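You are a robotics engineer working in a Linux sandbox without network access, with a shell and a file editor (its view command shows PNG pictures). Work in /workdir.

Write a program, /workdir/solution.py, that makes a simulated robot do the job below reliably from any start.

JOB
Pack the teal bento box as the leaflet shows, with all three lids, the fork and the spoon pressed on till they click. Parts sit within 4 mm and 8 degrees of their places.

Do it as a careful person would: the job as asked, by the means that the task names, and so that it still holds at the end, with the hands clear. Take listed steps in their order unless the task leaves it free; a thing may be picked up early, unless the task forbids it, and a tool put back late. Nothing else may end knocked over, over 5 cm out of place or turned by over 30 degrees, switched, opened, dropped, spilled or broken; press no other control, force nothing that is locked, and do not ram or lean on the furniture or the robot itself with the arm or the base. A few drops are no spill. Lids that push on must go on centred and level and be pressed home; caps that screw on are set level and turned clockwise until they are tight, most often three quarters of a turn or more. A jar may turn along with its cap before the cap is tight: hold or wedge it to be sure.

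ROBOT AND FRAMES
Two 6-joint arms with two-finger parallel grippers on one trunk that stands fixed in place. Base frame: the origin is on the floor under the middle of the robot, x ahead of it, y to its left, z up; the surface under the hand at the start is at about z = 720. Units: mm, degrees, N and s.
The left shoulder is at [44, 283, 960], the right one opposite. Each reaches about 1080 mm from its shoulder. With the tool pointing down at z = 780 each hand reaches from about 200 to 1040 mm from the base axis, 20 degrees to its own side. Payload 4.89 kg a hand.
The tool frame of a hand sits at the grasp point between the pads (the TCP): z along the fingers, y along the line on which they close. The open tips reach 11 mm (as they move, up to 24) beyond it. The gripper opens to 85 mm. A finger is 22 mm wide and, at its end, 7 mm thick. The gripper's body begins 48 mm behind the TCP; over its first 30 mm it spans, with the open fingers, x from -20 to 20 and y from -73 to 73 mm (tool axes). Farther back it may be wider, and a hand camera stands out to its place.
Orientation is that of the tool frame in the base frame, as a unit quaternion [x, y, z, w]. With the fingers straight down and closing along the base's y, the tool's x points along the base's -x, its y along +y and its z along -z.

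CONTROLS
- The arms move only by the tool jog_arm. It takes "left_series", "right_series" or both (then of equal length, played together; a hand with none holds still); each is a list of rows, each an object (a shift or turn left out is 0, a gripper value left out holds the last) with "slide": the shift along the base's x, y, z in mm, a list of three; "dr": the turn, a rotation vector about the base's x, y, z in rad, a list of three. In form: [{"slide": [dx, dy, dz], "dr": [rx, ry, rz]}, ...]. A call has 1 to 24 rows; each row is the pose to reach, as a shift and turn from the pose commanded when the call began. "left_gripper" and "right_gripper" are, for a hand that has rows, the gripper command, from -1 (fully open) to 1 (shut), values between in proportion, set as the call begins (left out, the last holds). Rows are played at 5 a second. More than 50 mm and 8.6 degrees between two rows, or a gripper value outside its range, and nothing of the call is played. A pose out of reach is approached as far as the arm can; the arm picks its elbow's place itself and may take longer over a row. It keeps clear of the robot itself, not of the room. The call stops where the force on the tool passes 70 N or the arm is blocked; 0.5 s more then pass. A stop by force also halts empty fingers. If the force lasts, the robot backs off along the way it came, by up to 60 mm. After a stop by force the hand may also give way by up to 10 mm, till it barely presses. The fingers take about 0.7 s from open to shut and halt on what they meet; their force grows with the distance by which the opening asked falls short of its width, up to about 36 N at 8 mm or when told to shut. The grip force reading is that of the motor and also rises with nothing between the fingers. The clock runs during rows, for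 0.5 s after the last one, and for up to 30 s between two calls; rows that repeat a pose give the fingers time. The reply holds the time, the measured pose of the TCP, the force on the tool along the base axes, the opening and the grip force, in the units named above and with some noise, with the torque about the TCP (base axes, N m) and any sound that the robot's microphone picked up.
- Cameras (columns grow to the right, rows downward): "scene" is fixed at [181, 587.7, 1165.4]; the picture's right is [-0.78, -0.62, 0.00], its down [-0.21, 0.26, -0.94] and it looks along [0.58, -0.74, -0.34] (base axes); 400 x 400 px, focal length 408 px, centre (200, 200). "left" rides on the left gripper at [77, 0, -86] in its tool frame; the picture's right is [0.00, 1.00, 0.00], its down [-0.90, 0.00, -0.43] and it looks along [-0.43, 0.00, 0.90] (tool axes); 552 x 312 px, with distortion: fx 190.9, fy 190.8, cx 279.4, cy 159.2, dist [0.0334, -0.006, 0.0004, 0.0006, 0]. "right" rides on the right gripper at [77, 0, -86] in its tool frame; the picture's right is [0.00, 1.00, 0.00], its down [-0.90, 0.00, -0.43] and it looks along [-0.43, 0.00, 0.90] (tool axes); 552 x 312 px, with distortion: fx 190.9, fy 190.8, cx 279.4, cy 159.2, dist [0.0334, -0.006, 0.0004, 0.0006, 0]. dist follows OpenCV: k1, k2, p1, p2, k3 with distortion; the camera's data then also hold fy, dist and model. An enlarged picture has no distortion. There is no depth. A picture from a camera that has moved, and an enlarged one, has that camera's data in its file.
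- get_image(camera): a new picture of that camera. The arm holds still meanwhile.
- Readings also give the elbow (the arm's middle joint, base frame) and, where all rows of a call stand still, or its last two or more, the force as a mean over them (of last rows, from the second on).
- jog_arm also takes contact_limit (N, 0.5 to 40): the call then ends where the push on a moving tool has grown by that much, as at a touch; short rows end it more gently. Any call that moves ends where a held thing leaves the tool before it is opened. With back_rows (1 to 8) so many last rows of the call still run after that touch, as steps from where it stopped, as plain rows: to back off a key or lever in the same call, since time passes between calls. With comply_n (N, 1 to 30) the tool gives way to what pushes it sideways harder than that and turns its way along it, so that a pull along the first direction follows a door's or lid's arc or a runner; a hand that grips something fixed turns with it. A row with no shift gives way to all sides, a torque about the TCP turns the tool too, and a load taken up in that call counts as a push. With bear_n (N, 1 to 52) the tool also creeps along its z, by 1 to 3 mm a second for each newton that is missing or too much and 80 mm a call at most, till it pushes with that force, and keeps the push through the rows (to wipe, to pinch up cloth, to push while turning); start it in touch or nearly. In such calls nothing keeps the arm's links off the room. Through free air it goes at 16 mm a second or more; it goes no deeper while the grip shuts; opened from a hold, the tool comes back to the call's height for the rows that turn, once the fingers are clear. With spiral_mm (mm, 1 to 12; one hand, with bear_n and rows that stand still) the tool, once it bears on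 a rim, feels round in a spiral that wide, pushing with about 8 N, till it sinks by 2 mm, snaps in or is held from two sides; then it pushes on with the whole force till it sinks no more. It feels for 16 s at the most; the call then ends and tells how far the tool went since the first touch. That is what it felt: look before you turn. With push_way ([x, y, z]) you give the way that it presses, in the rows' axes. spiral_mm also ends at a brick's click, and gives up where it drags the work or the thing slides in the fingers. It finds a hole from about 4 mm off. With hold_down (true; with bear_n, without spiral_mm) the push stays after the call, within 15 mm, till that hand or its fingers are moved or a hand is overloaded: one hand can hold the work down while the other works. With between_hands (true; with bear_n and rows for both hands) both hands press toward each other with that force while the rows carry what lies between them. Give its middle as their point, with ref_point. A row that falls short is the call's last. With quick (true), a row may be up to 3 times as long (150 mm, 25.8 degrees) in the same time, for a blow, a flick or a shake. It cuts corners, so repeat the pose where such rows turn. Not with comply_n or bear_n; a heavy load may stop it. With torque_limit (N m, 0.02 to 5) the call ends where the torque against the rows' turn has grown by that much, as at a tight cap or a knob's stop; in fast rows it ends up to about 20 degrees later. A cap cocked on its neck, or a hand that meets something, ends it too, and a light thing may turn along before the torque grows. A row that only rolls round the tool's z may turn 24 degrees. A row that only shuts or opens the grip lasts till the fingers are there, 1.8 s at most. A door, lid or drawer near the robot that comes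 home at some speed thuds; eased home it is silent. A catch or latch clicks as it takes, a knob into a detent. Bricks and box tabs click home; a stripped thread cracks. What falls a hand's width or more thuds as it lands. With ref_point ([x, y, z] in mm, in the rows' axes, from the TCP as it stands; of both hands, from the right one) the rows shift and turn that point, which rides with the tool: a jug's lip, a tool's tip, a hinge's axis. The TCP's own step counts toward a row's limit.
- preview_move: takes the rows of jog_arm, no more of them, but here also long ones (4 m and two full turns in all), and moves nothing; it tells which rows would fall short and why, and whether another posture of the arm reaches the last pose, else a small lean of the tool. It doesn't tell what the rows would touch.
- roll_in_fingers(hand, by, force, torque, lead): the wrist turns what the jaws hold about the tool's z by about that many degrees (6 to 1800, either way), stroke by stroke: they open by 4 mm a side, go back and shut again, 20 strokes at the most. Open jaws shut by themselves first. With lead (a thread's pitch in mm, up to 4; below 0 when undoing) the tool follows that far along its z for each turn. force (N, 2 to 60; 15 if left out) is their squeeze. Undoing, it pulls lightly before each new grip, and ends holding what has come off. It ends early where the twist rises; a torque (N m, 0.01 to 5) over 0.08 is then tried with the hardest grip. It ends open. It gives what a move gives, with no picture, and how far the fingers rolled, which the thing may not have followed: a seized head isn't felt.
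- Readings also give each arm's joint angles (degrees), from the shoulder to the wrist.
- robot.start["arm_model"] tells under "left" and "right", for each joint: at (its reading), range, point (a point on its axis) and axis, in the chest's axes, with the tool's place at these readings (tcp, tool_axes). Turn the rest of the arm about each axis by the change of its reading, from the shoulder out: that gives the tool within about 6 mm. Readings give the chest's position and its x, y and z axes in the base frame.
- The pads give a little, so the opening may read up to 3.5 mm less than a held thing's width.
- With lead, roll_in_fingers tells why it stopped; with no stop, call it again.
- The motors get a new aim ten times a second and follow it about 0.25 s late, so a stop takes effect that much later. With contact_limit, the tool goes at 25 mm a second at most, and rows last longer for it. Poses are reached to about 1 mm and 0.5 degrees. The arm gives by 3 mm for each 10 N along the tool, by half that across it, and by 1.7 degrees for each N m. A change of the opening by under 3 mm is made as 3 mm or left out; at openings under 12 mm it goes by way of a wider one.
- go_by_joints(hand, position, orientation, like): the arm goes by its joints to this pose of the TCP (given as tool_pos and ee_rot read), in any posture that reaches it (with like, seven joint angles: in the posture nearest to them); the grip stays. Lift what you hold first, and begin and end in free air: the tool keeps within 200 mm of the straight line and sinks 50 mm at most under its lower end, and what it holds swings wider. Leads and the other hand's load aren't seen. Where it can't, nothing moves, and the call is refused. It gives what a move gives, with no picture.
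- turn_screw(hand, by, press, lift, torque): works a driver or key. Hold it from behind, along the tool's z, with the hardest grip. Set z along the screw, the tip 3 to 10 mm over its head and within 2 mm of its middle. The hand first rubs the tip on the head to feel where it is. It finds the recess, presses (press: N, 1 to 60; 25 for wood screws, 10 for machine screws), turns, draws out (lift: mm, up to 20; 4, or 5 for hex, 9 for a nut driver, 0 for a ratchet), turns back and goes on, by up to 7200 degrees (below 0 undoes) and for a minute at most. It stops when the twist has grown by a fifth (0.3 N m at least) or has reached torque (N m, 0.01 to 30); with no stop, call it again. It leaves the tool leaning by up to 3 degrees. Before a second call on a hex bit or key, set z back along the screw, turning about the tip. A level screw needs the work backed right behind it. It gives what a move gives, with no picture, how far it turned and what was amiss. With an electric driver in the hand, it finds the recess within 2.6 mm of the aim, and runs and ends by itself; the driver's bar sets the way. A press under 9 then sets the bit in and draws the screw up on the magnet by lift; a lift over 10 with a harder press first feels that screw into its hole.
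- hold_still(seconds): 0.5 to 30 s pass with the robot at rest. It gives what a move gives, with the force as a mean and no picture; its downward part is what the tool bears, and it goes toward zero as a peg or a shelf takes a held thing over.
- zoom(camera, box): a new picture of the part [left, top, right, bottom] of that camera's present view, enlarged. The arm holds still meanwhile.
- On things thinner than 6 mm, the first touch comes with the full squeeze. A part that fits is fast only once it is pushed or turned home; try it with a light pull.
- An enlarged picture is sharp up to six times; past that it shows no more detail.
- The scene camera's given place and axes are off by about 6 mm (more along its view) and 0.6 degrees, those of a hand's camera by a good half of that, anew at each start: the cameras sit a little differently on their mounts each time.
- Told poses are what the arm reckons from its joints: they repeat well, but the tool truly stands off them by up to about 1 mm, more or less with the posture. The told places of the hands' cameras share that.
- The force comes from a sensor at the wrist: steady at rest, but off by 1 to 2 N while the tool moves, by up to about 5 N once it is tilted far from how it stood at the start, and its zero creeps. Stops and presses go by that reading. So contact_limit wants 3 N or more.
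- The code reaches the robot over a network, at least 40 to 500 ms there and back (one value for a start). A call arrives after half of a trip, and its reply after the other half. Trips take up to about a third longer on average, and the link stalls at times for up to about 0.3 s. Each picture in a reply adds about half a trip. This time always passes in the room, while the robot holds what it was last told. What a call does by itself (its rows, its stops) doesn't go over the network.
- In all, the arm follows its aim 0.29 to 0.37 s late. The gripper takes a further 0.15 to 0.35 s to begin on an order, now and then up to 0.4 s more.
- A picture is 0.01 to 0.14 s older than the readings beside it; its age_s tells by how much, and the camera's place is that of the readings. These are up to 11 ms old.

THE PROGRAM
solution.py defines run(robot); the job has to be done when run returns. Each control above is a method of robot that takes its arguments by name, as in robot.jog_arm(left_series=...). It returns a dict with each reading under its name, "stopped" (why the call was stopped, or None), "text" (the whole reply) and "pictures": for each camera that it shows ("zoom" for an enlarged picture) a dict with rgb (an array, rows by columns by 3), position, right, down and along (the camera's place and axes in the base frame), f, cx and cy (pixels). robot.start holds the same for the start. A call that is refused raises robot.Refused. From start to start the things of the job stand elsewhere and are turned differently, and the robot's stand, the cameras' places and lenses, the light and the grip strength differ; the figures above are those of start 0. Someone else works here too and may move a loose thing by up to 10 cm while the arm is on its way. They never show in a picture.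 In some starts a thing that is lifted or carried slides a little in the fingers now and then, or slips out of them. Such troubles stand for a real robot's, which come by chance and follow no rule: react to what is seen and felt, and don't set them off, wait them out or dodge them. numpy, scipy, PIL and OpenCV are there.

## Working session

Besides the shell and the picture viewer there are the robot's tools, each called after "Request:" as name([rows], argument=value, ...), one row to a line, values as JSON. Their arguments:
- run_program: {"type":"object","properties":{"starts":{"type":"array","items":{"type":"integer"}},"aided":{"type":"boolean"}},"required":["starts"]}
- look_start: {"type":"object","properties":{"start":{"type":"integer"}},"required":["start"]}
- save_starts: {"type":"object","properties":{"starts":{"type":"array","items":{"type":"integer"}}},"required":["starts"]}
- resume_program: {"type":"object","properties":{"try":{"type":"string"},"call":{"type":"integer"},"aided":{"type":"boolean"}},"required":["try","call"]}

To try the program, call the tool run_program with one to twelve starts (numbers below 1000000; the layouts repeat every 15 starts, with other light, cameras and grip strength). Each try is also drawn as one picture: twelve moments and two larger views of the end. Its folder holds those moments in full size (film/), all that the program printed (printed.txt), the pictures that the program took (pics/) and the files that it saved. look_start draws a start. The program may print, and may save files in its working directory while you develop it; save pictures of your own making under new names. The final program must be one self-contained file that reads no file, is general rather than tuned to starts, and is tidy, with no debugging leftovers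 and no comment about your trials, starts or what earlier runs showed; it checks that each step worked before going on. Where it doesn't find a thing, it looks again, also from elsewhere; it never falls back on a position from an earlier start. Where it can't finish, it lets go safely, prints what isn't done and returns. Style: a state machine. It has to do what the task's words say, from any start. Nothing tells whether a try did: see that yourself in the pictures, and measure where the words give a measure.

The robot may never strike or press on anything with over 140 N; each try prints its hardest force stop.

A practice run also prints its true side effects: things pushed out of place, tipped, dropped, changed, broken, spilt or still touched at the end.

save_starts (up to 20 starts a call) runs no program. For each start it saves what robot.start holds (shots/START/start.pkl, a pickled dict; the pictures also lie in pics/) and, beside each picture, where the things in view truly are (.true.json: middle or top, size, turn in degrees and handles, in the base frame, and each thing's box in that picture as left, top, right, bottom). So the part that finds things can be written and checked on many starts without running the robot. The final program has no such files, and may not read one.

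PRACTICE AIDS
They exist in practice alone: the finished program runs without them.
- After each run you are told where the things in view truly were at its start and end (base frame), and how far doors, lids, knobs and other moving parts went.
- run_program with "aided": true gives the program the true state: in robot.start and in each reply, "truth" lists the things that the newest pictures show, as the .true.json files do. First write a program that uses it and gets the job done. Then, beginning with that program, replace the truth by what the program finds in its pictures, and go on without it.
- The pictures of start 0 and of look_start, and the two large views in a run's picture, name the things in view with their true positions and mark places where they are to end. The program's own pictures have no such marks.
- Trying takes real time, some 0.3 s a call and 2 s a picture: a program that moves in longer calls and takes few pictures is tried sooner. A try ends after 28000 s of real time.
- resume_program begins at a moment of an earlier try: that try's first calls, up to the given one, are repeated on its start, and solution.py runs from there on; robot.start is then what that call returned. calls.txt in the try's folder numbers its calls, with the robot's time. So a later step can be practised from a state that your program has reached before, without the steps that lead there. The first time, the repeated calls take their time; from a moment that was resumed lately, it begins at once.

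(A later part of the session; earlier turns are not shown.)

Request:
run_program(starts=[0,1,2,3,5,6], aided=true)

```text
start 0: the program ran to its end; ended at 330 s after 154 calls; force stops 0; side effects: none; picture: runs/018_start0/film.png
truly, at the start (base frame, mm): green box divider middle [817.0, 215.0, 747.0], turned -90.0 degrees; green box divider middle [817.0, 180.0, 747.0], turned -90.0 degrees; tofu spread pot middle [937.0, 151.0, 739.0], turned 167.0 degrees; pepper spread pot middle [895.0, 61.0, 743.0], turned -179.0 degrees; green broccoli cup middle [699.0, 211.0, 747.0], turned -168.0 degrees; yellow carrot cup middle [817.0, -12.0, 747.0], turned -21.0 degrees; pinwheel wrap middle [652.0, 137.0, 742.0], turned 86.0 degrees; red food pick middle [606.0, -187.0, 735.0], turned 97.0 degrees; pinwheel wrap middle [631.0, 55.0, 742.0], turned 63.0 degrees; red food pick middle [699.0, 17.0, 735.0], turned 34.0 degrees; blue ice pack middle [664.0, -265.0, 738.0], turned -104.0 degrees; purple pot lid middle [795.0, 101.0, 734.0], turned -39.0 degrees; purple pot lid middle [622.0, -41.0, 734.0], turned -10.0 degrees; green bento lid middle [825.0, -448.0, 746.0], turned 83.0 degrees; orange lunch fork middle [697.0, -456.0, 741.0], turned -90.0 degrees; pink lunch spoon middle [637.0, -456.0, 741.0], turned -90.0 degrees
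truly, at the end (base frame, mm): green box divider middle [817.0, 215.0, 747.0], turned -90.0 degrees; green box divider middle [817.0, 180.0, 747.0], turned -90.0 degrees; tofu spread pot middle [937.0, 151.0, 739.0], turned 167.0 degrees; pepper spread pot middle [895.0, 61.0, 743.0], turned -179.0 degrees; green broccoli cup middle [699.0, 211.0, 747.0], turned -168.0 degrees; yellow carrot cup middle [817.0, -12.0, 747.0], turned -21.0 degrees; pinwheel wrap middle [652.0, 137.0, 742.0], turned 86.0 degrees; red food pick middle [606.0, -185.0, 735.0], turned 97.0 degrees; pinwheel wrap middle [631.0, 55.0, 742.0], turned 63.0 degrees; red food pick middle [700.0, 18.0, 735.0], turned 34.0 degrees; blue ice pack middle [847.0, -180.0, 791.0], turned -89.0 degrees; purple pot lid middle [795.0, 101.0, 734.0], turned -39.0 degrees; purple pot lid middle [622.0, -41.0, 734.0], turned -10.0 degrees; green bento lid middle [798.0, -180.0, 789.0], turned -90.0 degrees; orange lunch fork middle [766.0, -181.0, 791.0], turned -90.0 degrees; pink lunch spoon middle [734.0, -181.0, 791.0], turned -90.0 degrees
The box is packed.

start 1: the program ran to its end; ended at 301 s after 153 calls; force stops 0; side effects: none; picture: runs/018_start1/film.png
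truly, at the start (base frame, mm): green box divider middle [867.0, 265.0, 747.0], turned -90.0 degrees; green box divider middle [867.0, 230.0, 747.0], turned -90.0 degrees; tofu spread pot middle [986.0, 177.0, 739.0], turned 94.0 degrees; pepper spread pot middle [936.0, 46.0, 743.0], turned 36.0 degrees; green broccoli cup middle [863.0, 158.0, 747.0], turned -81.0 degrees; yellow carrot cup middle [664.0, 218.0, 747.0], turned -14.0 degrees; pinwheel wrap middle [652.0, -99.0, 742.0], turned 2.0 degrees; red food pick middle [769.0, 103.0, 735.0], turned 91.0 degrees; pinwheel wrap middle [822.0, 83.0, 742.0], turned 77.0 degrees; red food pick middle [835.0, 37.0, 735.0], turned -84.0 degrees; blue ice pack middle [674.0, -224.0, 738.0], turned 32.0 degrees; purple pot lid middle [744.0, 191.0, 734.0], turned 78.0 degrees; purple pot lid middle [650.0, 43.0, 734.0], turned 167.0 degrees; green bento lid middle [901.0, -455.0, 746.0], turned -88.0 degrees; orange lunch fork middle [747.0, -406.0, 741.0], turned -90.0 degrees; pink lunch spoon middle [687.0, -406.0, 741.0], turned -90.0 degrees
truly, at the end (base frame, mm): green box divider middle [867.0, 265.0, 747.0], turned -90.0 degrees; green box divider middle [867.0, 230.0, 747.0], turned -90.0 degrees; tofu spread pot middle [986.0, 177.0, 739.0], turned 94.0 degrees; pepper spread pot middle [936.0, 46.0, 743.0], turned 36.0 degrees; green broccoli cup middle [863.0, 158.0, 747.0], turned -81.0 degrees; yellow carrot cup middle [664.0, 218.0, 747.0], turned -14.0 degrees; pinwheel wrap middle [652.0, -99.0, 742.0], turned 2.0 degrees; red food pick middle [769.0, 105.0, 735.0], turned 91.0 degrees; pinwheel wrap middle [822.0, 83.0, 742.0], turned 77.0 degrees; red food pick middle [835.0, 39.0, 735.0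], turned -84.0 degrees; blue ice pack middle [897.0, -130.0, 791.0], turned 90.0 degrees; purple pot lid middle [744.0, 191.0, 734.0], turned 78.0 degrees; purple pot lid middle [650.0, 43.0, 734.0], turned 167.0 degrees; green bento lid middle [848.0, -130.0, 789.0], turned -90.0 degrees; orange lunch fork middle [816.0, -131.0, 791.0], turned -90.0 degrees; pink lunch spoon middle [784.0, -131.0, 791.0], turned -90.0 degrees
The box is packed.

start 2: the program ran to its end; ended at 274 s after 109 calls; force stops 0; side effects: bento cup1 is still touched; picture: runs/018_start2/film.png
truly, at the start (base frame, mm): green box divider middle [817.0, 365.0, 747.0], turned -90.0 degrees; green box divider middle [817.0, 330.0, 747.0], turned -90.0 degrees; tofu spread pot middle [714.0, 245.0, 743.0], turned -101.0 degrees; pepper spread pot middle [909.0, 161.0, 743.0], turned -14.0 degrees; green broccoli cup middle [835.0, 238.0, 747.0], turned -147.0 degrees; yellow carrot cup middle [797.0, 165.0, 747.0], turned -90.0 degrees; pinwheel wrap middle [611.0, 295.0, 742.0], turned -12.0 degrees; red food pick middle [706.0, 318.0, 735.0], turned 95.0 degrees; pinwheel wrap middle [706.0, 128.0, 742.0], turned -155.0 degrees; red food pick middle [778.0, -164.0, 735.0], turned 107.0 degrees; blue ice pack middle [607.0, -122.0, 738.0], turned 71.0 degrees; purple pot lid middle [914.0, 252.0, 734.0], turned 177.0 degrees; purple pot lid middle [609.0, 108.0, 734.0], turned 92.0 degrees; green bento lid middle [848.0, -373.0, 746.0], turned 95.0 degrees; orange lunch fork middle [697.0, -306.0, 741.0], turned -90.0 degrees; pink lunch spoon middle [637.0, -306.0, 741.0], turned -90.0 degrees
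truly, at the end (base frame, mm): green box divider middle [817.0, 365.0, 747.0], turned -90.0 degrees; green box divider middle [817.0, 330.0, 747.0], turned -90.0 degrees; tofu spread pot middle [714.0, 245.0, 743.0], turned -101.0 degrees; pepper spread pot middle [909.0, 161.0, 743.0], turned -14.0 degrees; green broccoli cup middle [835.0, 238.0, 747.0], turned -147.0 degrees; yellow carrot cup middle [797.0, 164.0, 791.0], turned -90.0 degrees; pinwheel wrap middle [611.0, 295.0, 742.0], turned -12.0 degrees; red food pick middle [706.0, 320.0, 735.0], turned 95.0 degrees; pinwheel wrap middle [706.0, 128.0, 742.0], turned -155.0 degrees; blue ice pack middle [607.0, -122.0, 738.0], turned 71.0 degrees; purple pot lid middle [914.0, 252.0, 734.0], turned 176.0 degrees; purple pot lid middle [609.0, 108.0, 734.0], turned 92.0 degrees; green bento lid middle [848.0, -373.0, 746.0], turned 95.0 degrees; orange lunch fork middle [697.0, -306.0, 741.0], turned -90.0 degrees; pink lunch spoon middle [637.0, -306.0, 741.0], turned -90.0 degrees; teal bento box middle [797.0, -30.0, 753.0], turned -90.0 degrees
Trouble: the fingers did not close on the carrot cup
Trouble: the fingers did not close on the carrot cup
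Trouble: the fingers did not close on the carrot cup
Not done: carrot cup, broccoli cup, back wrap, front wrap, back wrap's pick, front wrap's pick

start 3: the program ran to its end; ended at 228 s after 113 calls; force stops 0; side effects: none; picture: runs/018_start3/film.png
truly, at the start (base frame, mm): green box divider middle [817.0, 315.0, 747.0], turned -90.0 degrees; green box divider middle [817.0, 280.0, 747.0], turned -90.0 degrees; tofu spread pot middle [935.0, 203.0, 739.0], turned 64.0 degrees; pepper spread pot middle [877.0, 115.0, 743.0], turned -90.0 degrees; green broccoli cup middle [790.0, 229.0, 747.0], turned -61.0 degrees; yellow carrot cup middle [653.0, 279.0, 747.0], turned 172.0 degrees; pinwheel wrap middle [708.0, 134.0, 742.0], turned 92.0 degrees; red food pick middle [817.0, 121.0, 735.0], turned -127.0 degrees; pinwheel wrap middle [581.0, 254.0, 739.0], turned 21.0 degrees; red food pick middle [790.0, 61.0, 735.0], turned 173.0 degrees; blue ice pack middle [614.0, -195.0, 738.0], turned 57.0 degrees; purple pot lid middle [586.0, -45.0, 732.0], turned -91.0 degrees; purple pot lid middle [616.0, 93.0, 734.0], turned -103.0 degrees; green bento lid middle [829.0, -360.0, 746.0], turned -90.0 degrees; orange lunch fork middle [697.0, -356.0, 741.0], turned -90.0 degrees; pink lunch spoon middle [637.0, -356.0, 741.0], turned -90.0 degrees
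truly, at the end (base frame, mm): green box divider middle [817.0, 315.0, 747.0], turned -90.0 degrees; green box divider middle [817.0, 280.0, 747.0], turned -90.0 degrees; tofu spread pot middle [935.0, 203.0, 739.0], turned 64.0 degrees; pepper spread pot middle [877.0, 115.0, 743.0], turned -90.0 degrees; green broccoli cup middle [790.0, 229.0, 747.0], turned -61.0 degrees; yellow carrot cup middle [653.0, 280.0, 747.0], turned 172.0 degrees; pinwheel wrap middle [708.0, 134.0, 742.0], turned 92.0 degrees; red food pick middle [818.0, 122.0, 735.0], turned -127.0 degrees; pinwheel wrap middle [581.0, 254.0, 739.0], turned 21.0 degrees; red food pick middle [788.0, 61.0, 735.0], turned 173.0 degrees; blue ice pack middle [614.0, -195.0, 738.0], turned 57.0 degrees; purple pot lid middle [585.0, -45.0, 732.0], turned -91.0 degrees; purple pot lid middle [616.0, 93.0, 734.0], turned -104.0 degrees; green bento lid middle [829.0, -360.0, 746.0], turned -90.0 degrees; orange lunch fork middle [697.0, -356.0, 741.0], turned -90.0 degrees; pink lunch spoon middle [637.0, -356.0, 741.0], turned -90.0 degrees
Trouble: the fingers did not close on the carrot cup
Trouble: the fingers did not close on the carrot cup
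Trouble: the fingers did not close on the carrot cup
Not done: carrot cup, broccoli cup, back wrap, front wrap, back wrap's pick, front wrap's pick

start 5: the program ran to its end; ended at 249 s after 120 calls; force stops 0; side effects: none; picture: runs/018_start5/film.png
truly, at the start (base frame, mm): green box divider middle [917.0, 315.0, 747.0], turned -90.0 degrees; green box divider middle [917.0, 280.0, 747.0], turned -90.0 degrees; tofu spread pot middle [1016.0, 196.0, 743.0], turned 151.0 degrees; pepper spread pot middle [977.0, 115.0, 743.0], turned -90.0 degrees; green broccoli cup middle [923.0, 202.0, 747.0], turned 116.0 degrees; yellow carrot cup middle [862.0, 88.0, 747.0], turned -123.0 degrees; pinwheel wrap middle [725.0, 266.0, 742.0], turned -12.0 degrees; red food pick middle [808.0, 98.0, 735.0], turned -87.0 degrees; pinwheel wrap middle [697.0, -41.0, 742.0], turned 25.0 degrees; red food pick middle [781.0, -110.0, 735.0], turned -2.0 degrees; blue ice pack middle [716.0, -160.0, 738.0], turned 173.0 degrees; purple pot lid middle [801.0, 224.0, 734.0], turned 3.0 degrees; purple pot lid middle [759.0, 40.0, 734.0], turned 151.0 degrees; green bento lid middle [929.0, -360.0, 746.0], turned -90.0 degrees; orange lunch fork middle [797.0, -356.0, 741.0], turned -90.0 degrees; pink lunch spoon middle [737.0, -356.0, 741.0], turned -90.0 degrees
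truly, at the end (base frame, mm): green box divider middle [917.0, 315.0, 747.0], turned -90.0 degrees; green box divider middle [917.0, 280.0, 747.0], turned -90.0 degrees; tofu spread pot middle [1016.0, 196.0, 743.0], turned 151.0 degrees; pepper spread pot middle [977.0, 115.0, 743.0], turned -90.0 degrees; green broccoli cup middle [923.0, 202.0, 747.0], turned 116.0 degrees; yellow carrot cup middle [869.0, 74.0, 747.0], turned -130.0 degrees; pinwheel wrap middle [725.0, 266.0, 742.0], turned -12.0 degrees; red food pick middle [808.0, 96.0, 735.0], turned -87.0 degrees; pinwheel wrap middle [697.0, -41.0, 742.0], turned 25.0 degrees; red food pick middle [779.0, -110.0, 735.0], turned -2.0 degrees; blue ice pack middle [716.0, -160.0, 738.0], turned 173.0 degrees; purple pot lid middle [801.0, 224.0, 734.0], turned 3.0 degrees; purple pot lid middle [759.0, 40.0, 734.0], turned 151.0 degrees; green bento lid middle [929.0, -360.0, 746.0], turned -90.0 degrees; orange lunch fork middle [797.0, -356.0, 741.0], turned -90.0 degrees; pink lunch spoon middle [737.0, -356.0, 741.0], turned -90.0 degrees
Trouble: the fingers did not close on the carrot cup
Trouble: the fingers did not close on the carrot cup
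Trouble: the fingers did not close on the carrot cup
Not done: carrot cup, broccoli cup, back wrap, front wrap, back wrap's pick, front wrap's pick

start 6: the program ran to its end; ended at 302 s after 155 calls; force stops 0; side effects: none; picture: runs/018_start6/film.png
truly, at the start (base frame, mm): green box divider middle [917.0, 215.0, 747.0], turned -90.0 degrees; green box divider middle [917.0, 180.0, 747.0], turned -90.0 degrees; tofu spread pot middle [675.0, 141.0, 739.0], turned -138.0 degrees; pepper spread pot middle [817.0, -4.0, 743.0], turned 139.0 degrees; green broccoli cup middle [882.0, 75.0, 747.0], turned -76.0 degrees; yellow carrot cup middle [763.0, 193.0, 747.0], turned 20.0 degrees; pinwheel wrap middle [893.0, -12.0, 742.0], turned -22.0 degrees; red food pick middle [919.0, -321.0, 735.0], turned 115.0 degrees; pinwheel wrap middle [702.0, -138.0, 742.0], turned -95.0 degrees; red food pick middle [753.0, 102.0, 735.0], turned 10.0 degrees; blue ice pack middle [746.0, -270.0, 738.0], turned -54.0 degrees; purple pot lid middle [998.0, 39.0, 734.0], turned 92.0 degrees; purple pot lid middle [678.0, -23.0, 731.0], turned -84.0 degrees; green bento lid middle [924.0, -518.0, 746.0], turned -99.0 degrees; orange lunch fork middle [797.0, -456.0, 741.0], turned -90.0 degrees; pink lunch spoon middle [737.0, -456.0, 741.0], turned -90.0 degrees
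truly, at the end (base frame, mm): green box divider middle [917.0, 215.0, 747.0], turned -90.0 degrees; green box divider middle [917.0, 180.0, 747.0], turned -90.0 degrees; tofu spread pot middle [675.0, 141.0, 739.0], turned -138.0 degrees; pepper spread pot middle [817.0, -4.0, 743.0], turned 139.0 degrees; green broccoli cup middle [882.0, 75.0, 747.0], turned -76.0 degrees; yellow carrot cup middle [763.0, 193.0, 747.0], turned 20.0 degrees; pinwheel wrap middle [893.0, -12.0, 742.0], turned -22.0 degrees; red food pick middle [918.0, -320.0, 735.0], turned 115.0 degrees; pinwheel wrap middle [702.0, -138.0, 742.0], turned -95.0 degrees; red food pick middle [752.0, 102.0, 735.0], turned 10.0 degrees; blue ice pack middle [946.0, -180.0, 791.0], turned 90.0 degrees; purple pot lid middle [998.0, 39.0, 734.0], turned 92.0 degrees; purple pot lid middle [677.0, -23.0, 731.0], turned -84.0 degrees; green bento lid middle [897.0, -180.0, 789.0], turned -90.0 degrees; orange lunch fork middle [865.0, -181.0, 791.0], turned -90.0 degrees; pink lunch spoon middle [833.0, -181.0, 791.0], turned -90.0 degrees
The box is packed.
```

```bash
cd /workdir; ls; ls src dev; wc -l src/*; cat dev/build.sh dev/x_stop.py dev/dbg.py dev/lg.sh
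```

```text
dev
pics
runs
shots
solution.py
src
start0
dev:
build.sh
colors.py
dbg.py
g1.py
g2.py
g3.py
g4.py
g5.py
g6.py
g7.py
g8.py
h0.py
h1.py
leaf.py
lg.sh
lib.py
m1.py
m2.py
m3.py
m4.py
m5.py
m6.py
mont.py
ortho.py
t1.py
t2.py
t3.py
t4.py
t5.py
vf.py
x_stop.py

src:
a_head.py
b_robot.py
c_vision.py
d_parts.py
e_plan.py
f_hand.py
g_find.py
h_task.py
  118 src/a_head.py
  101 src/b_robot.py
  222 src/c_vision.py
  149 src/d_parts.py
  192 src/e_plan.py
  147 src/f_hand.py
  192 src/g_find.py
  316 src/h_task.py
 1437 total
#!/bin/bash
cd /workdir; cat src/[a-y]_*.py > solution.py
[ "$1" = final ] || cat dev/dbg.py $1 >> solution.py
python -m py_compile solution.py && wc -l solution.py; rm -rf __pycache__
def _stop(self,name):
    if name=='survey' and not _S.get('cut'):
        _S['cut']=1
        self.steps=self.steps[6:12] if self.hand.box[1,3]>-100 else self.steps[12:]
    if name=='check' and not self.thing.packed and not self.move.staged and (self.presses>=2 or self.step.tries>=3):
        _p('  SKIP'); self.step.thing=self.thing; self.thing.packed=True; _S['skip']=1
    return self.troubles>=3 or (self.step is not None and self.step.tries>=5)
_S['stop']=_stop


# ---- development only ----
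import pickle as _pk, re as _re, time as _time
_shots=[]; _fits=[]; _log=open('log.txt','w'); _S={}
def _p(*a):
    print('%4d'%_S['r'].n,*a,file=_log,flush=True)
_picture=Hand.picture
class _Spy:
    def __init__(s,r): s._r=r; s.start=r.start; s.Refused=r.Refused; s.last=r.start; s.n=0; s.truth={}; _S['r']=s
    def __getattr__(s,k):
        f=getattr(s._r,k)
        def g(**kw):
            s.last=r=f(**kw); s.n+=1
            if k=='zoom' and 'heard' in r['text']: _p('   ZOOM heard',[l for l in r['text'].split('\n') if 'heard' in l])
            if k!='zoom':
                h='left' if 'left_series' in kw else 'right'
                extra=[l for l in r['text'].split('\n') if l and not _re.match(r'(t:|left_|right_|chest|truth|\w+ joints allow)',l)]
                if extra or 'contact_limit' in kw or 'bear_n' in kw or (_S.get('state') in ('grasp','release') and len(kw.get(h+'_series',()))==4):
                    _p('    ',h[0],{a:b for a,b in kw.items() if 'series' not in a and 'gripper' not in a},np.array(r[h+'_tool_pos']),'F',np.array(r[h+'_contact_force']),'w',r[h+'_grip_width'],r[h+'_grasp_force'],_re.sub(r'\(\w+ hand\)|; the commanded pose is now the measured one|the force on the tool changed by as much as was asked|: ; the commanded pose now lies.*got|; the commanded pose now lies.*got','',' | '.join(extra))[:300])
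            return r
        return g
def _pic(self,*b):
    v=_picture(self,*b); p=dict(self.robot.last['pictures']['zoom'])
    p['jpg']=cv2.imencode('.png',np.asarray(p.pop('rgb')))[1]
    v.no=len(_shots)
    _shots.append(dict(p=p,pos=v.tool[:3,3].copy(),mount=self.mount.copy(),white=self.white,w=self.width,hand=self.name,call=self.robot.n,truth=self.robot.last.get('truth')))
    return v
Hand.picture=_pic
_kinds={k:v for k,v in list(globals().items()) if isinstance(v,Kind)}
def _oname(o): return next((k for k,v in _kinds.items() if v.outline is o),'BOX')
def _desc(a,b):
    return '%s rot %s'%(b[:3,3]-a[:3,3],np.degrees(turn_between(a,b)))
_fit=fit
def fit(outline,pose,views,spread,reach,*a,**k):
    r=_fit(outline,pose,views,spread,reach,*a,**k)
    if _S.get('state') not in ('survey','seek_box'):
        _fits.append(dict(kind=_oname(outline),start=pose,pose=r.pose,views=[v.no for v in views],match=r.match,state=_S.get('state'),step=_S.get('step')))
        if _S.get('deep',0)==0: _p('     fit#%d'%(len(_fits)-1),_oname(outline),[v.no for v in views],'m %.2f sh %.2f'%(r.match,r.shown),r.pose[:3,3],'lean %.1f'%lean(r.pose),'d',_desc(pose,r.pose))
    return r
def _quiet(name):
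    f=globals()[name]
    def g(*a,**k):
        n=len(_fits); _S['deep']=1
        try: r=f(*a,**k)
        finally: _S['deep']=0
        F=_fits[n:]; i=next((j for j,x in enumerate(F) if x['match']==r.match and (name!='measure' or x['pose'] is r.pose)),0)
        if F: _p('     fit#%d'%(n+i),name,F[i]['views'],'m',' '.join(('*' if j==i else '')+'%.0f'%(100*x['match']) for j,x in enumerate(F)),'sh %.2f'%r.shown,F[i]['pose'][:3,3],'lean %.1f'%lean(F[i]['pose']),'d',_desc(a[1] if name=='measure' else F[0]['start'],F[i]['pose']))
        return r
    globals()[name]=g
_quiet('measure'); _quiet('measure_held')
def _wrap(name):
    f=getattr(Packer,name)
    def g(self):
        _S['state']=name; _S['step']=self.step.name if self.step else ''; t=_time.process_time()
        if name not in('choose',): _p(name)
        try: nxt=f(self)
        except Exception as e:
            _p('  !!',repr(e)); raise
        finally:
            if _time.process_time()-t>4: _p('  cpu %.0fs'%(_time.process_time()-t))
        if name=='choose' and self.step and nxt==self.sight:
            m=self.move; _p('=====',self.step.name,'try',self.step.tries,'LR'[m.side<0],'cost %.1f'%m.cost,'staged'*m.staged,'w',m.width,'room %.1f'%m.room,'tilt %.0f %.0f'%(lean(self.thing.pose@m.grasp@DOWN),lean(m.place@m.grasp@DOWN)),self.thing.middle)
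        if name=='survey': _p('  found',[(t.kind.name[:6],*t.middle.round().astype(int).tolist()) for t in self.things if not t.packed])
        if name=='calibrate_cameras':
            for h in self.hands.values(): _p(h.name,h.mount[:3],np.degrees(h.mount[3:6]),100*h.mount[6:],h.box[:3,3],heading(h.box))
        
        if name=='release': _p('  left at',_desc(self.place,self.thing.pose))
        if name=='check': _p('  checked',_desc(self.place,self.thing.pose),self.thing.packed,'->',nxt.__name__)
        if _S.get('stop') and _S['stop'](self,name): return None
        return nxt
    g.__name__=name; setattr(Packer,name,g)
for _n in ('seek_box calibrate_cameras survey choose sight grasp carry set_down release press check recover finish inspect make_room put_back').split():
    if hasattr(Packer,_n): _wrap(_n)
_run=run
def run(robot):
    np.set_printoptions(precision=1,suppress=True,linewidth=200)
    try: _run(_Spy(robot))
    finally: _pk.dump(_shots,open('shots.pkl','wb')); _pk.dump(_fits,open('fits.pkl','wb')); _log.close()
#!/bin/bash
# lg.sh run [from] [to]
awk -v a=${2:-0} -v b=${3:-99999} '$1>=a && $1<=b' /workdir/runs/$1/log.txt | grep -vE '^ *[0-9]+ (sight|grasp|carry|set_down|release|check)$' | sed -E 's/ +/ /g; s/\[ /[/g; s/ \]/]/g; s/\{.contact_limit.: ([0-9.]+)\}/cl\1/; s/ \{\}//; s/stopped in //' | cut -c1-${W:-170}
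```

```bash
cd /workdir; cat src/a_head.py src/b_robot.py src/c_vision.py
```

```text
"""Packs the teal bento box as its leaflet shows.

The program is a state machine (class Packer). Parts are found by colour and measured by fitting
their outlines in the hand cameras' pictures. Lengths are in mm, angles in degrees.
"""
import math
from copy import copy
from dataclasses import dataclass
from functools import cache
from itertools import product

import cv2
import numpy as np
from scipy.spatial.transform import Rotation

# ---------------------------------------------------------------------------------------------
# Poses: 4 x 4 matrices
# ---------------------------------------------------------------------------------------------

UP = np.array([0.0, 0.0, 1.0])


def unit(vectors):
    return vectors / (np.linalg.norm(vectors, axis=-1, keepdims=True) + 1e-12)


def pose_of(position=(0, 0, 0), rotation=np.eye(3)):
    pose = np.eye(4)
    pose[:3, :3], pose[:3, 3] = rotation, position
    return pose


def shift(x=0.0, y=0.0, z=0.0):
    return pose_of((x, y, z))


def spin(vector):
    """The rotation matrix of a rotation vector in radians."""
    return cv2.Rodrigues(np.array(vector, float))[0]


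def turn(axis, degrees):
    return pose_of(rotation=spin(np.eye(3)["xyz".index(axis)] * math.radians(degrees)))


def inverse(pose):
    return pose_of(-pose[:3, :3].T @ pose[:3, 3], pose[:3, :3].T)


def apply(pose, points):
    return np.asarray(points, float) @ pose[:3, :3].T + pose[:3, 3]


def nudged(pose, step):
    """The pose shifted by step[:3] and turned about its own origin by step[3:] (radians)."""
    return pose_of(pose[:3, 3] + step[:3], spin(step[3:6]) @ pose[:3, :3])


def turn_between(start, end):
    return Rotation.from_matrix(end[:3, :3] @ start[:3, :3].T).as_rotvec()


def rows_between(start, end, count):
    step = np.concatenate([end[:3, 3] - start[:3, 3], turn_between(start, end)])
    return [nudged(start, step * number / count) for number in range(1, count + 1)]


def angle_between(a, b):
    return math.degrees(math.acos(np.clip(unit(a) @ unit(b), -1, 1)))


def distance(a, b):
    return float(np.linalg.norm(a[:3, 3] - b[:3, 3]))


def heading(pose):
    return math.degrees(math.atan2(pose[1, 0], pose[0, 0]))


def lean(pose):
    return angle_between(pose[:3, 2], UP)


def frame_along(position, axis):
    """A pose whose z lies along the axis, reached from upright by the shortest turn."""
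    return pose_of(position, spin(unit(np.cross(UP, axis)) * math.radians(angle_between(UP, axis))))


def circle(radius, z, count=48):
    angles = np.linspace(0, 2 * math.pi, count, endpoint=False)
    return np.column_stack([radius * np.cos(angles), radius * np.sin(angles), np.full(count, float(z))])


def turned_body(*profile):
    return np.vstack([circle(radius, z) for radius, z in profile])


def block(xs, ys, zs):
    return np.array([(x, y, z) for x in xs for y in ys for z in zs], float)


def shell(xs, ys, zs, step):
    """Points all over the surface of a block."""
    ticks = [np.linspace(low, high, math.ceil(abs(high - low) / step) + 1) for low, high in (xs, ys, zs)]
    faces = [block(xs, *ticks[1:]), block(ticks[0], ys, ticks[2]), block(*ticks[:2], zs)]
    return np.unique(np.vstack(faces), axis=0)


def rectangle(xs, ys, z):
    return block(xs, ys, (z,))[[0, 1, 3, 2]]


def rounded_block(xs, ys, zs, radius):
    """Points on the surface of a block with rounded edges."""
    ways = block((-1, 0, 1), (-1, 0, 1), (-1, 0, 1))
    ways = unit(ways[ways.any(axis=1)])
    core = block(*[(low + radius, high - radius) for low, high in (xs, ys, zs)])
    return (core[:, None] + radius * ways).reshape(-1, 3)


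# ---------------------------------------------------------------------------------------------
# The robot's build
# ---------------------------------------------------------------------------------------------

SHOULDER = np.array([60.0, 420.0, 960.0])
ARM_LENGTH, WRIST_OFFSET, WRIST_LINK, TOOL_LENGTH = 817.0, 134.0, 100.0, 241.7
ROLL_LIMIT = 166.0
FULLY_OPEN = 85.0
DOWN = turn("y", 180)
CAMERA = shift(77, 0, -86) @ turn("z", 90) @ turn("x", -25.5)


def wrist_of(side, positions, axes):
    """The wrist's middle, its link's direction, its sideways direction and the reach to spare."""
    shoulder = SHOULDER * (1, side, 1)
    wrist = positions - TOOL_LENGTH * axes
    x, y, _ = np.moveaxis(wrist - shoulder, -1, 0)
    swing = np.arctan2(y, x) + side * np.arcsin(np.minimum(WRIST_OFFSET / np.hypot(x, y), 1))
    across = side * np.stack([-np.sin(swing), np.cos(swing), 0 * swing], axis=-1)
    link = side * unit(np.cross(axes, across))
    span = np.linalg.norm(wrist - WRIST_LINK * link + WRIST_OFFSET * across - shoulder, axis=-1)
    return wrist, link, across, ARM_LENGTH - span


def spare_reach(side, poses):
    return wrist_of(side, poses[..., :3, 3], poses[..., :3, 2])[3]


def roll_of(side, poses):
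    """The angle of the last joint."""
    link = wrist_of(side, poses[..., :3, 3], poses[..., :3, 2])[1]
    back = -poses[..., :3, 0]
    return np.degrees(np.arctan2(np.sum(back * np.cross(link, poses[..., :3, 2]), -1), np.sum(back * link, -1)))


def with_roll(side, position, axis, roll):
    link = wrist_of(side, position, axis)[1]
    x = -link * math.cos(math.radians(roll)) - np.cross(link, axis) * math.sin(math.radians(roll))
    return pose_of(position, np.column_stack([x, np.cross(axis, x), axis]))


def straight_path(side, start, end, step=40.0):
    """Rows along a straight line; the last joint turns the way that its range allows."""
    rolls = roll_of(side, start), roll_of(side, end)
    length = distance(start, end)
    angle = angle_between(start[:3, 2], end[:3, 2]) + abs(rolls[1] - rolls[0]) + length / 8
    count = max(1, math.ceil(length / step), math.ceil(angle / 8))
    rows = []
    for share in np.arange(1, count + 1) / count:
        mixed = start + share * (end - start)
        rows.append(with_roll(side, mixed[:3, 3], unit(mixed[:3, 2]), rolls[0] + share * (rolls[1] - rolls[0])))
    return rows


def tip_of(width):
    """How far the fingertips reach beyond the TCP at this opening."""
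    return 23.8 - 53.5 * (1 - math.sqrt(1 - ((width / 2 - 5) / 57.15) ** 2))


def pad_face(width):
    """The outline (x, z) of a pad, as it is seen."""
    arc = np.linspace(0, math.pi / 2, 5)
    corner = np.column_stack([6.4 + 4.6 * np.cos(arc), tip_of(width) - 4.6 + 4.6 * np.sin(arc)])
    half = np.vstack([[11, tip_of(width) - 37.5], corner])
    return np.vstack([half, half[::-1] * (-1, 1)])


def finger_bodies(width):
    """The two pads, then their backings, then the knuckles."""
    tip, inner = tip_of(width), width / 2 + 0.2
    pad = np.array([(x, y, z) for x, z in pad_face(width) for y in (inner, inner + 6.7)])
    backing = block((-7.5, 7.5), (inner + 6.7, inner + 13), (tip - 45, tip - 6.5))
    knuckle = block((-19, 19), (inner, inner + 32), (tip - 65, tip - 40))
    return [body * (1, side, 1) for body in (pad, backing, knuckle) for side in (1, -1)]


@cache
def gripper_balls(width):
    """Balls (x, y, z, radius) that make up the gripper and its camera, in the tool frame."""
    tip, inner = tip_of(width), width / 2 + 0.2
    layers = (inner, inner + 3.3, inner + 6.7)
    pad = np.vstack([block((-11, 11), layers, np.linspace(tip - 37, tip, 10)), block(np.linspace(-8, 8, 6), layers, (tip,))])
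    backing = np.vstack([block((-7.5, 7.5), (inner + 13,), np.arange(tip - 42, tip - 7, 4)),
                         block(np.linspace(-7.5, 7.5, 6), (inner + 10, inner + 13), (tip - 6.5,))])
    knuckle = shell((-15, 15), (inner + 4, inner + 28), (tip - 55, tip - 49), 8)
    groups = [(np.vstack([pad, backing]) * (1, side, 1), 0) for side in (1, -1)]
    groups += [(knuckle * (1, side, 1), 5) for side in (1, -1)]
    groups += [(shell((-12, 12), (-62, 62), (-72, -58), 16), 11), (shell((-49, -40), (-16, 16), (-117, -95), 16), 11),
               (shell((70, 90), (-14, 14), (-112, -95), 15), 12), (block((0,), (0,), range(-220, -120, 19)), 44)]
    return np.vstack([np.insert(points, 3, radius, axis=1) for points, radius in groups])


def robot_balls(side, poses, width):
    """The balls of the gripper and the wrist in the base frame, for each of many tool poses."""
    balls = np.repeat(gripper_balls(round(width, 1))[None], len(poses), axis=0)
    balls[..., :3] = balls[..., :3] @ np.swapaxes(poses[:, :3, :3], 1, 2) + poses[:, None, :3, 3]
    wrist, link, across, _ = wrist_of(side, poses[:, :3, 3], poses[:, :3, 2])
    joints = [wrist + 20 * link] + [wrist - WRIST_LINK * link + out * across for out in (0, 70, 140)]
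    return np.concatenate([balls, np.insert(np.stack(joints, axis=1), 3, 58, axis=2)], axis=1)

# ---------------------------------------------------------------------------------------------
# Pictures
# ---------------------------------------------------------------------------------------------

# Hue from and to, least and greatest saturation.
COLOURS = {
    "teal": (172, 199, 0.30, 1.1), "blue": (203, 228, 0.32, 1.1), "purple": (240, 285, 0.20, 1.1),
    "pink": (322, 349, 0.22, 1.1), "red": (352, 368, 0.33, 1.1), "pepper": (9, 20, 0.33, 1.1),
    "orange": (19, 33, 0.50, 1.1), "yellow": (34, 58, 0.55, 1.1), "tofu": (50, 72, 0.12, 0.42),
    "lime": (68, 93, 0.40, 1.1), "green": (94, 140, 0.28, 1.1), "warm": (-5, 125, 0.17, 1.1),
}


def ramp(value, middle, width):
    return np.clip((value - middle) / width + 0.5, 0, 1)


class View:
    """One picture of a hand's camera, taken with the tool at `position`.

    `mount` corrects the camera: a shift and a turn in its own axes, and its focal length.
    """

    def __init__(self, picture, position, mount, white=np.ones(3)):
        axes = np.column_stack([picture["right"], picture["down"], picture["along"]])
        self.tool = pose_of(position, Rotation.from_matrix(axes).as_matrix() @ CAMERA[:3, :3].T)
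        self.told_focal = float(picture["f"])
        self.centre = np.array([picture["cx"], picture["cy"]]) - 0.5
        self.rgb = (np.asarray(picture["rgb"]) / (255.0 * white)).astype(np.float32)
        self.smooth = cv2.GaussianBlur(self.rgb, (0, 0), 0.8)
        self.hsv = cv2.cvtColor(self.smooth, cv2.COLOR_RGB2HSV)
        self.masks = {}
        self.clear = np.ones(self.rgb.shape[:2], np.float32)
        self.set_mount(mount)

    def set_mount(self, mount):
        self.pose = self.tool @ CAMERA @ nudged(np.eye(4), mount)
        self.eye = self.pose[:3, 3]
        self.focal = self.told_focal * (1 + mount[6])

    def depth(self, points):
        return (points - self.eye) @ self.pose[:3, 2]

    def project(self, points):
        local = (points - self.eye) @ self.pose[:3, :3]
        return local[..., :2] / np.maximum(local[..., 2:], 5.0) * self.focal + self.centre

    def on_level(self, pixels, z):
        flat = (np.atleast_2d(pixels) - self.centre) / self.focal
        rays = np.column_stack([flat, np.ones(len(flat))]) @ self.pose[:3, :3].T
        return self.eye + rays * (z - self.eye[2]) / np.minimum(rays[:, 2:], -1e-3)

    def cover(self, points):
        """The mask of the pixels that a convex body covers."""
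        mask = np.zeros(self.rgb.shape[:2], np.uint8)
        cv2.fillConvexPoly(mask, cv2.convexHull(np.round(self.project(points)).astype(np.int32)), 1)
        return mask > 0

    def hide(self, points, margin=0.0):
        """Marks what a convex body hides, and `margin` mm around it."""
        spread = block(*[(-margin, margin)] * 3)
        self.clear[self.cover((points[:, None] + spread).reshape(-1, 3))] = 0

    def mask(self, *colours):
        """How much, from 0 to 1, each pixel is of one of the colours."""
        hue, saturation, value = np.moveaxis(self.hsv, 2, 0)
        if colours == ("dark",):
            return np.maximum(ramp(-saturation, -0.33, 0.15) * ramp(-value, -0.52, 0.1), ramp(-value, -0.13, 0.04))
        if colours not in self.masks:
            shares = []
            for low, high, least, most in (COLOURS[colour] for colour in colours):
                off = np.abs((hue - (low + high) / 2 + 180) % 360 - 180)
                shares.append(ramp(-off, (low - high) / 2, 3) * ramp(saturation, least, least / 2)
                              * ramp(-saturation, -most, 0.1))
            self.masks[colours] = np.minimum(sum(shares), 1) * ramp(value, 0.1, 0.06)
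        return self.masks[colours]

    @staticmethod
    def sample(image, pixels):
        grid = pixels.astype(np.float32).reshape(len(pixels), -1, 2)
        values = cv2.remap(image, grid[..., 0], grid[..., 1], cv2.INTER_LINEAR)
        return values.reshape(pixels.shape[:-1] + image.shape[2:])


def white_of(rgb):
    """The colour cast of a picture, from its bright and nearly grey pixels."""
    pixels = np.asarray(rgb, float).reshape(-1, 3)
    high, low = pixels.max(axis=1), pixels.min(axis=1)
    grey = pixels[(high - low < 0.28 * high) & (high > 100) & (high < 250)]
    return np.median(grey / grey.mean(axis=1, keepdims=True), axis=0) if len(grey) > 500 else np.ones(3)


# ---------------------------------------------------------------------------------------------
# Fitting outlines
# ---------------------------------------------------------------------------------------------

@dataclass
class Outline:
    """How a thing looks: convex bodies that stand out by colour, and loops drawn on its top.

    The `vague` bodies belong to it too, but have no edges to go by. `shade` is how much a change
    of brightness counts as an edge of a body, beside a change of colour.
    """
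    colours: tuple
    bodies: list
    loops: tuple = ()
    vague: tuple = ()
    shade: float = 0.1


def walk(points, pixels, step):
    """Evenly spaced points along a closed convex loop, and their outward normals in the picture."""
    closed = np.vstack([pixels, pixels[:1]])
    edges = np.diff(closed, axis=0)
    lengths = np.linalg.norm(edges, axis=1) + 1e-9
    ends = np.concatenate([[0], np.cumsum(lengths)])
    along = np.linspace(0, ends[-1], int(np.clip(ends[-1] / step, 8, 300)), endpoint=False)
    index = np.searchsorted(ends, along, side="right") - 1
    share = ((along - ends[index]) / lengths[index])[:, None]
    spots = points[index] * (1 - share) + points[(index + 1) % len(points)] * share
    normals = edges[index][:, ::-1] * (1, -1) / lengths[index, None]
    outward = np.sign(np.sum(normals * (pixels[index] - pixels.mean(axis=0)), axis=1))
    return spots, normals * outward[:, None]


def outline_points(outline, pose, view, with_loops=True):
    """The outline's points in the thing's own frame, their normals, and which are silhouette."""
    hulls = []
    for body in [*outline.bodies, *outline.vague]:
        pixels = view.project(apply(pose, body)).astype(np.float32)
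        order = cv2.convexHull(pixels, returnPoints=False)[:, 0]
        hulls.append((body[order], pixels[order]))
    found = []
    for number, (points, pixels) in enumerate(hulls[:len(outline.bodies)]):
        spots, normals = walk(points, pixels, 4.0)
        free = np.ones(len(spots), bool)
        for _, other in hulls[:number] + hulls[number + 1:]:
            free &= np.array([cv2.pointPolygonTest(other, tuple(pixel), True) < -2
                              for pixel in view.project(apply(pose, spots))], bool)
        found.append((spots[free], normals[free], np.ones(free.sum(), bool)))
    for loop in outline.loops if with_loops else ():
        spots, normals = walk(loop, view.project(apply(pose, loop)), 4.0)
        found.append((spots, normals, np.zeros(len(spots), bool)))
    return [np.concatenate(column) for column in zip(*found)]


def find_edges(outline, pose, view, reach, terrain=None):
    """Seeks the true edge up to `reach` mm beside each outline point that is in plain view."""
    spots, normals, silhouette = outline_points(outline, pose, view, reach < 2.5)
    world = apply(pose, spots)
    pixels, scale = view.project(world), view.focal / np.maximum(view.depth(world), 5.0)
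    span = float(np.clip(reach * np.median(scale), 2.0, 60.0))
    offsets = np.arange(-math.ceil(span) - 3, math.ceil(span) + 3.1, 0.5)
    lines = pixels[:, None] + offsets[:, None] * normals[:, None]
    clear = view.sample(view.clear, lines) > 0.99
    inside = view.sample(view.mask(*outline.colours), lines)
    colour = view.sample(view.smooth, lines)
    colour -= np.where(silhouette, 1 - outline.shade, 0.3)[:, None, None] * colour.mean(axis=2, keepdims=True)
    slope = np.linalg.norm(colour[:, 7:-5] - colour[:, 5:-7], axis=2)
    gate = inside[:, :-12] * (1 - inside[:, 12:] * silhouette[:, None]) * clear[:, :-12] * clear[:, 12:]
    offsets = offsets[6:-6]
    score = np.minimum(slope, 0.02 + 0.2 * slope) * gate * (1 - 0.5 * (offsets / (span + 1)) ** 2)
    best = np.argmax(score, axis=1)
    rows = np.arange(len(best))
    near = np.abs(offsets - offsets[best, None]) <= 1.5
    peak = np.maximum(slope - 0.6 * (slope * near).max(axis=1, keepdims=True), 0) * near + 1e-9 * near
    offset = (peak * offsets).sum(axis=1) / peak.sum(axis=1)
    seen = clear[:, len(clear[0]) // 2 - 6] & clear[:, len(clear[0]) // 2 + 6]
    if terrain is not None:
        seen &= terrain.shows(world, view.eye)
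    good = seen & (score[rows, best] > 0.006)
    return {"spots": spots[good], "normals": normals[good], "scale": scale[good], "seen": int(seen.sum()),
            "pixels": (pixels + offset[:, None] * normals)[good], "all": len(spots)}


def edge_errors(edges, pose, view):
    """How far, in mm, the outline lies outside the edges that were found."""
    gaps = view.project(apply(pose, edges["spots"])) - edges["pixels"]
    return np.sum(gaps * edges["normals"], axis=1) / edges["scale"]


def solve(errors, start, spread, tolerance, prior=None):
    """Robust least squares; `spread` tells how far each value is expected to lie from the prior."""
    values = np.array(start, float)
    prior = np.zeros(len(values)) if prior is None else prior
    for _ in range(3):
        now = errors(values)
        slopes = np.column_stack([(errors(values + 1e-4 * way) - now) / 1e-4 for way in np.eye(len(values))])
        weights = 1 / (1 + (now / tolerance) ** 2) ** 2
        normal = slopes.T @ (slopes * weights[:, None]) + np.diag(1 / spread ** 2)
        values -= np.linalg.solve(normal, slopes.T @ (weights * now) + (values - prior) / spread ** 2)
    return values


@dataclass
class Fit:
    """A fitted pose, the share of its visible outline that lies on edges, and the share that is visible."""
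    pose: np.ndarray
    match: float
    shown: float


def fit(outline, pose, views, spread, reach, terrain=None, axes=np.eye(3)):
    """Moves the outline onto the edges in the views, from up to `reach` mm off.

    `spread` is how far it is expected to move along and about the `axes`, in mm and degrees.
    """
    def moved(step):
        return nudged(pose, np.concatenate([axes @ step[:3], axes @ step[3:]]))

    def errors(step):
        return np.concatenate([edge_errors(edges, moved(step), view) for edges, view in zip(found, views)])

    spread = np.concatenate([spread[:3], np.radians(spread[3:])]) + 1e-6
    values = np.zeros(6)
    for span in [reach, *np.geomspace(reach, 1.2, 2 + round(math.log2(reach)))]:
        found = [find_edges(outline, moved(values), view, span, terrain) for view in views]
        values = solve(errors, values, spread, span / 2)
    tolerance = np.maximum(0.6, 1 / np.concatenate([edges["scale"] for edges in found]))
    seen, count = (sum(edges[key] for edges in found) for key in ("seen", "all"))
    return Fit(moved(values), np.sum(np.abs(errors(values)) < tolerance) / max(seen, 20), seen / count)
```

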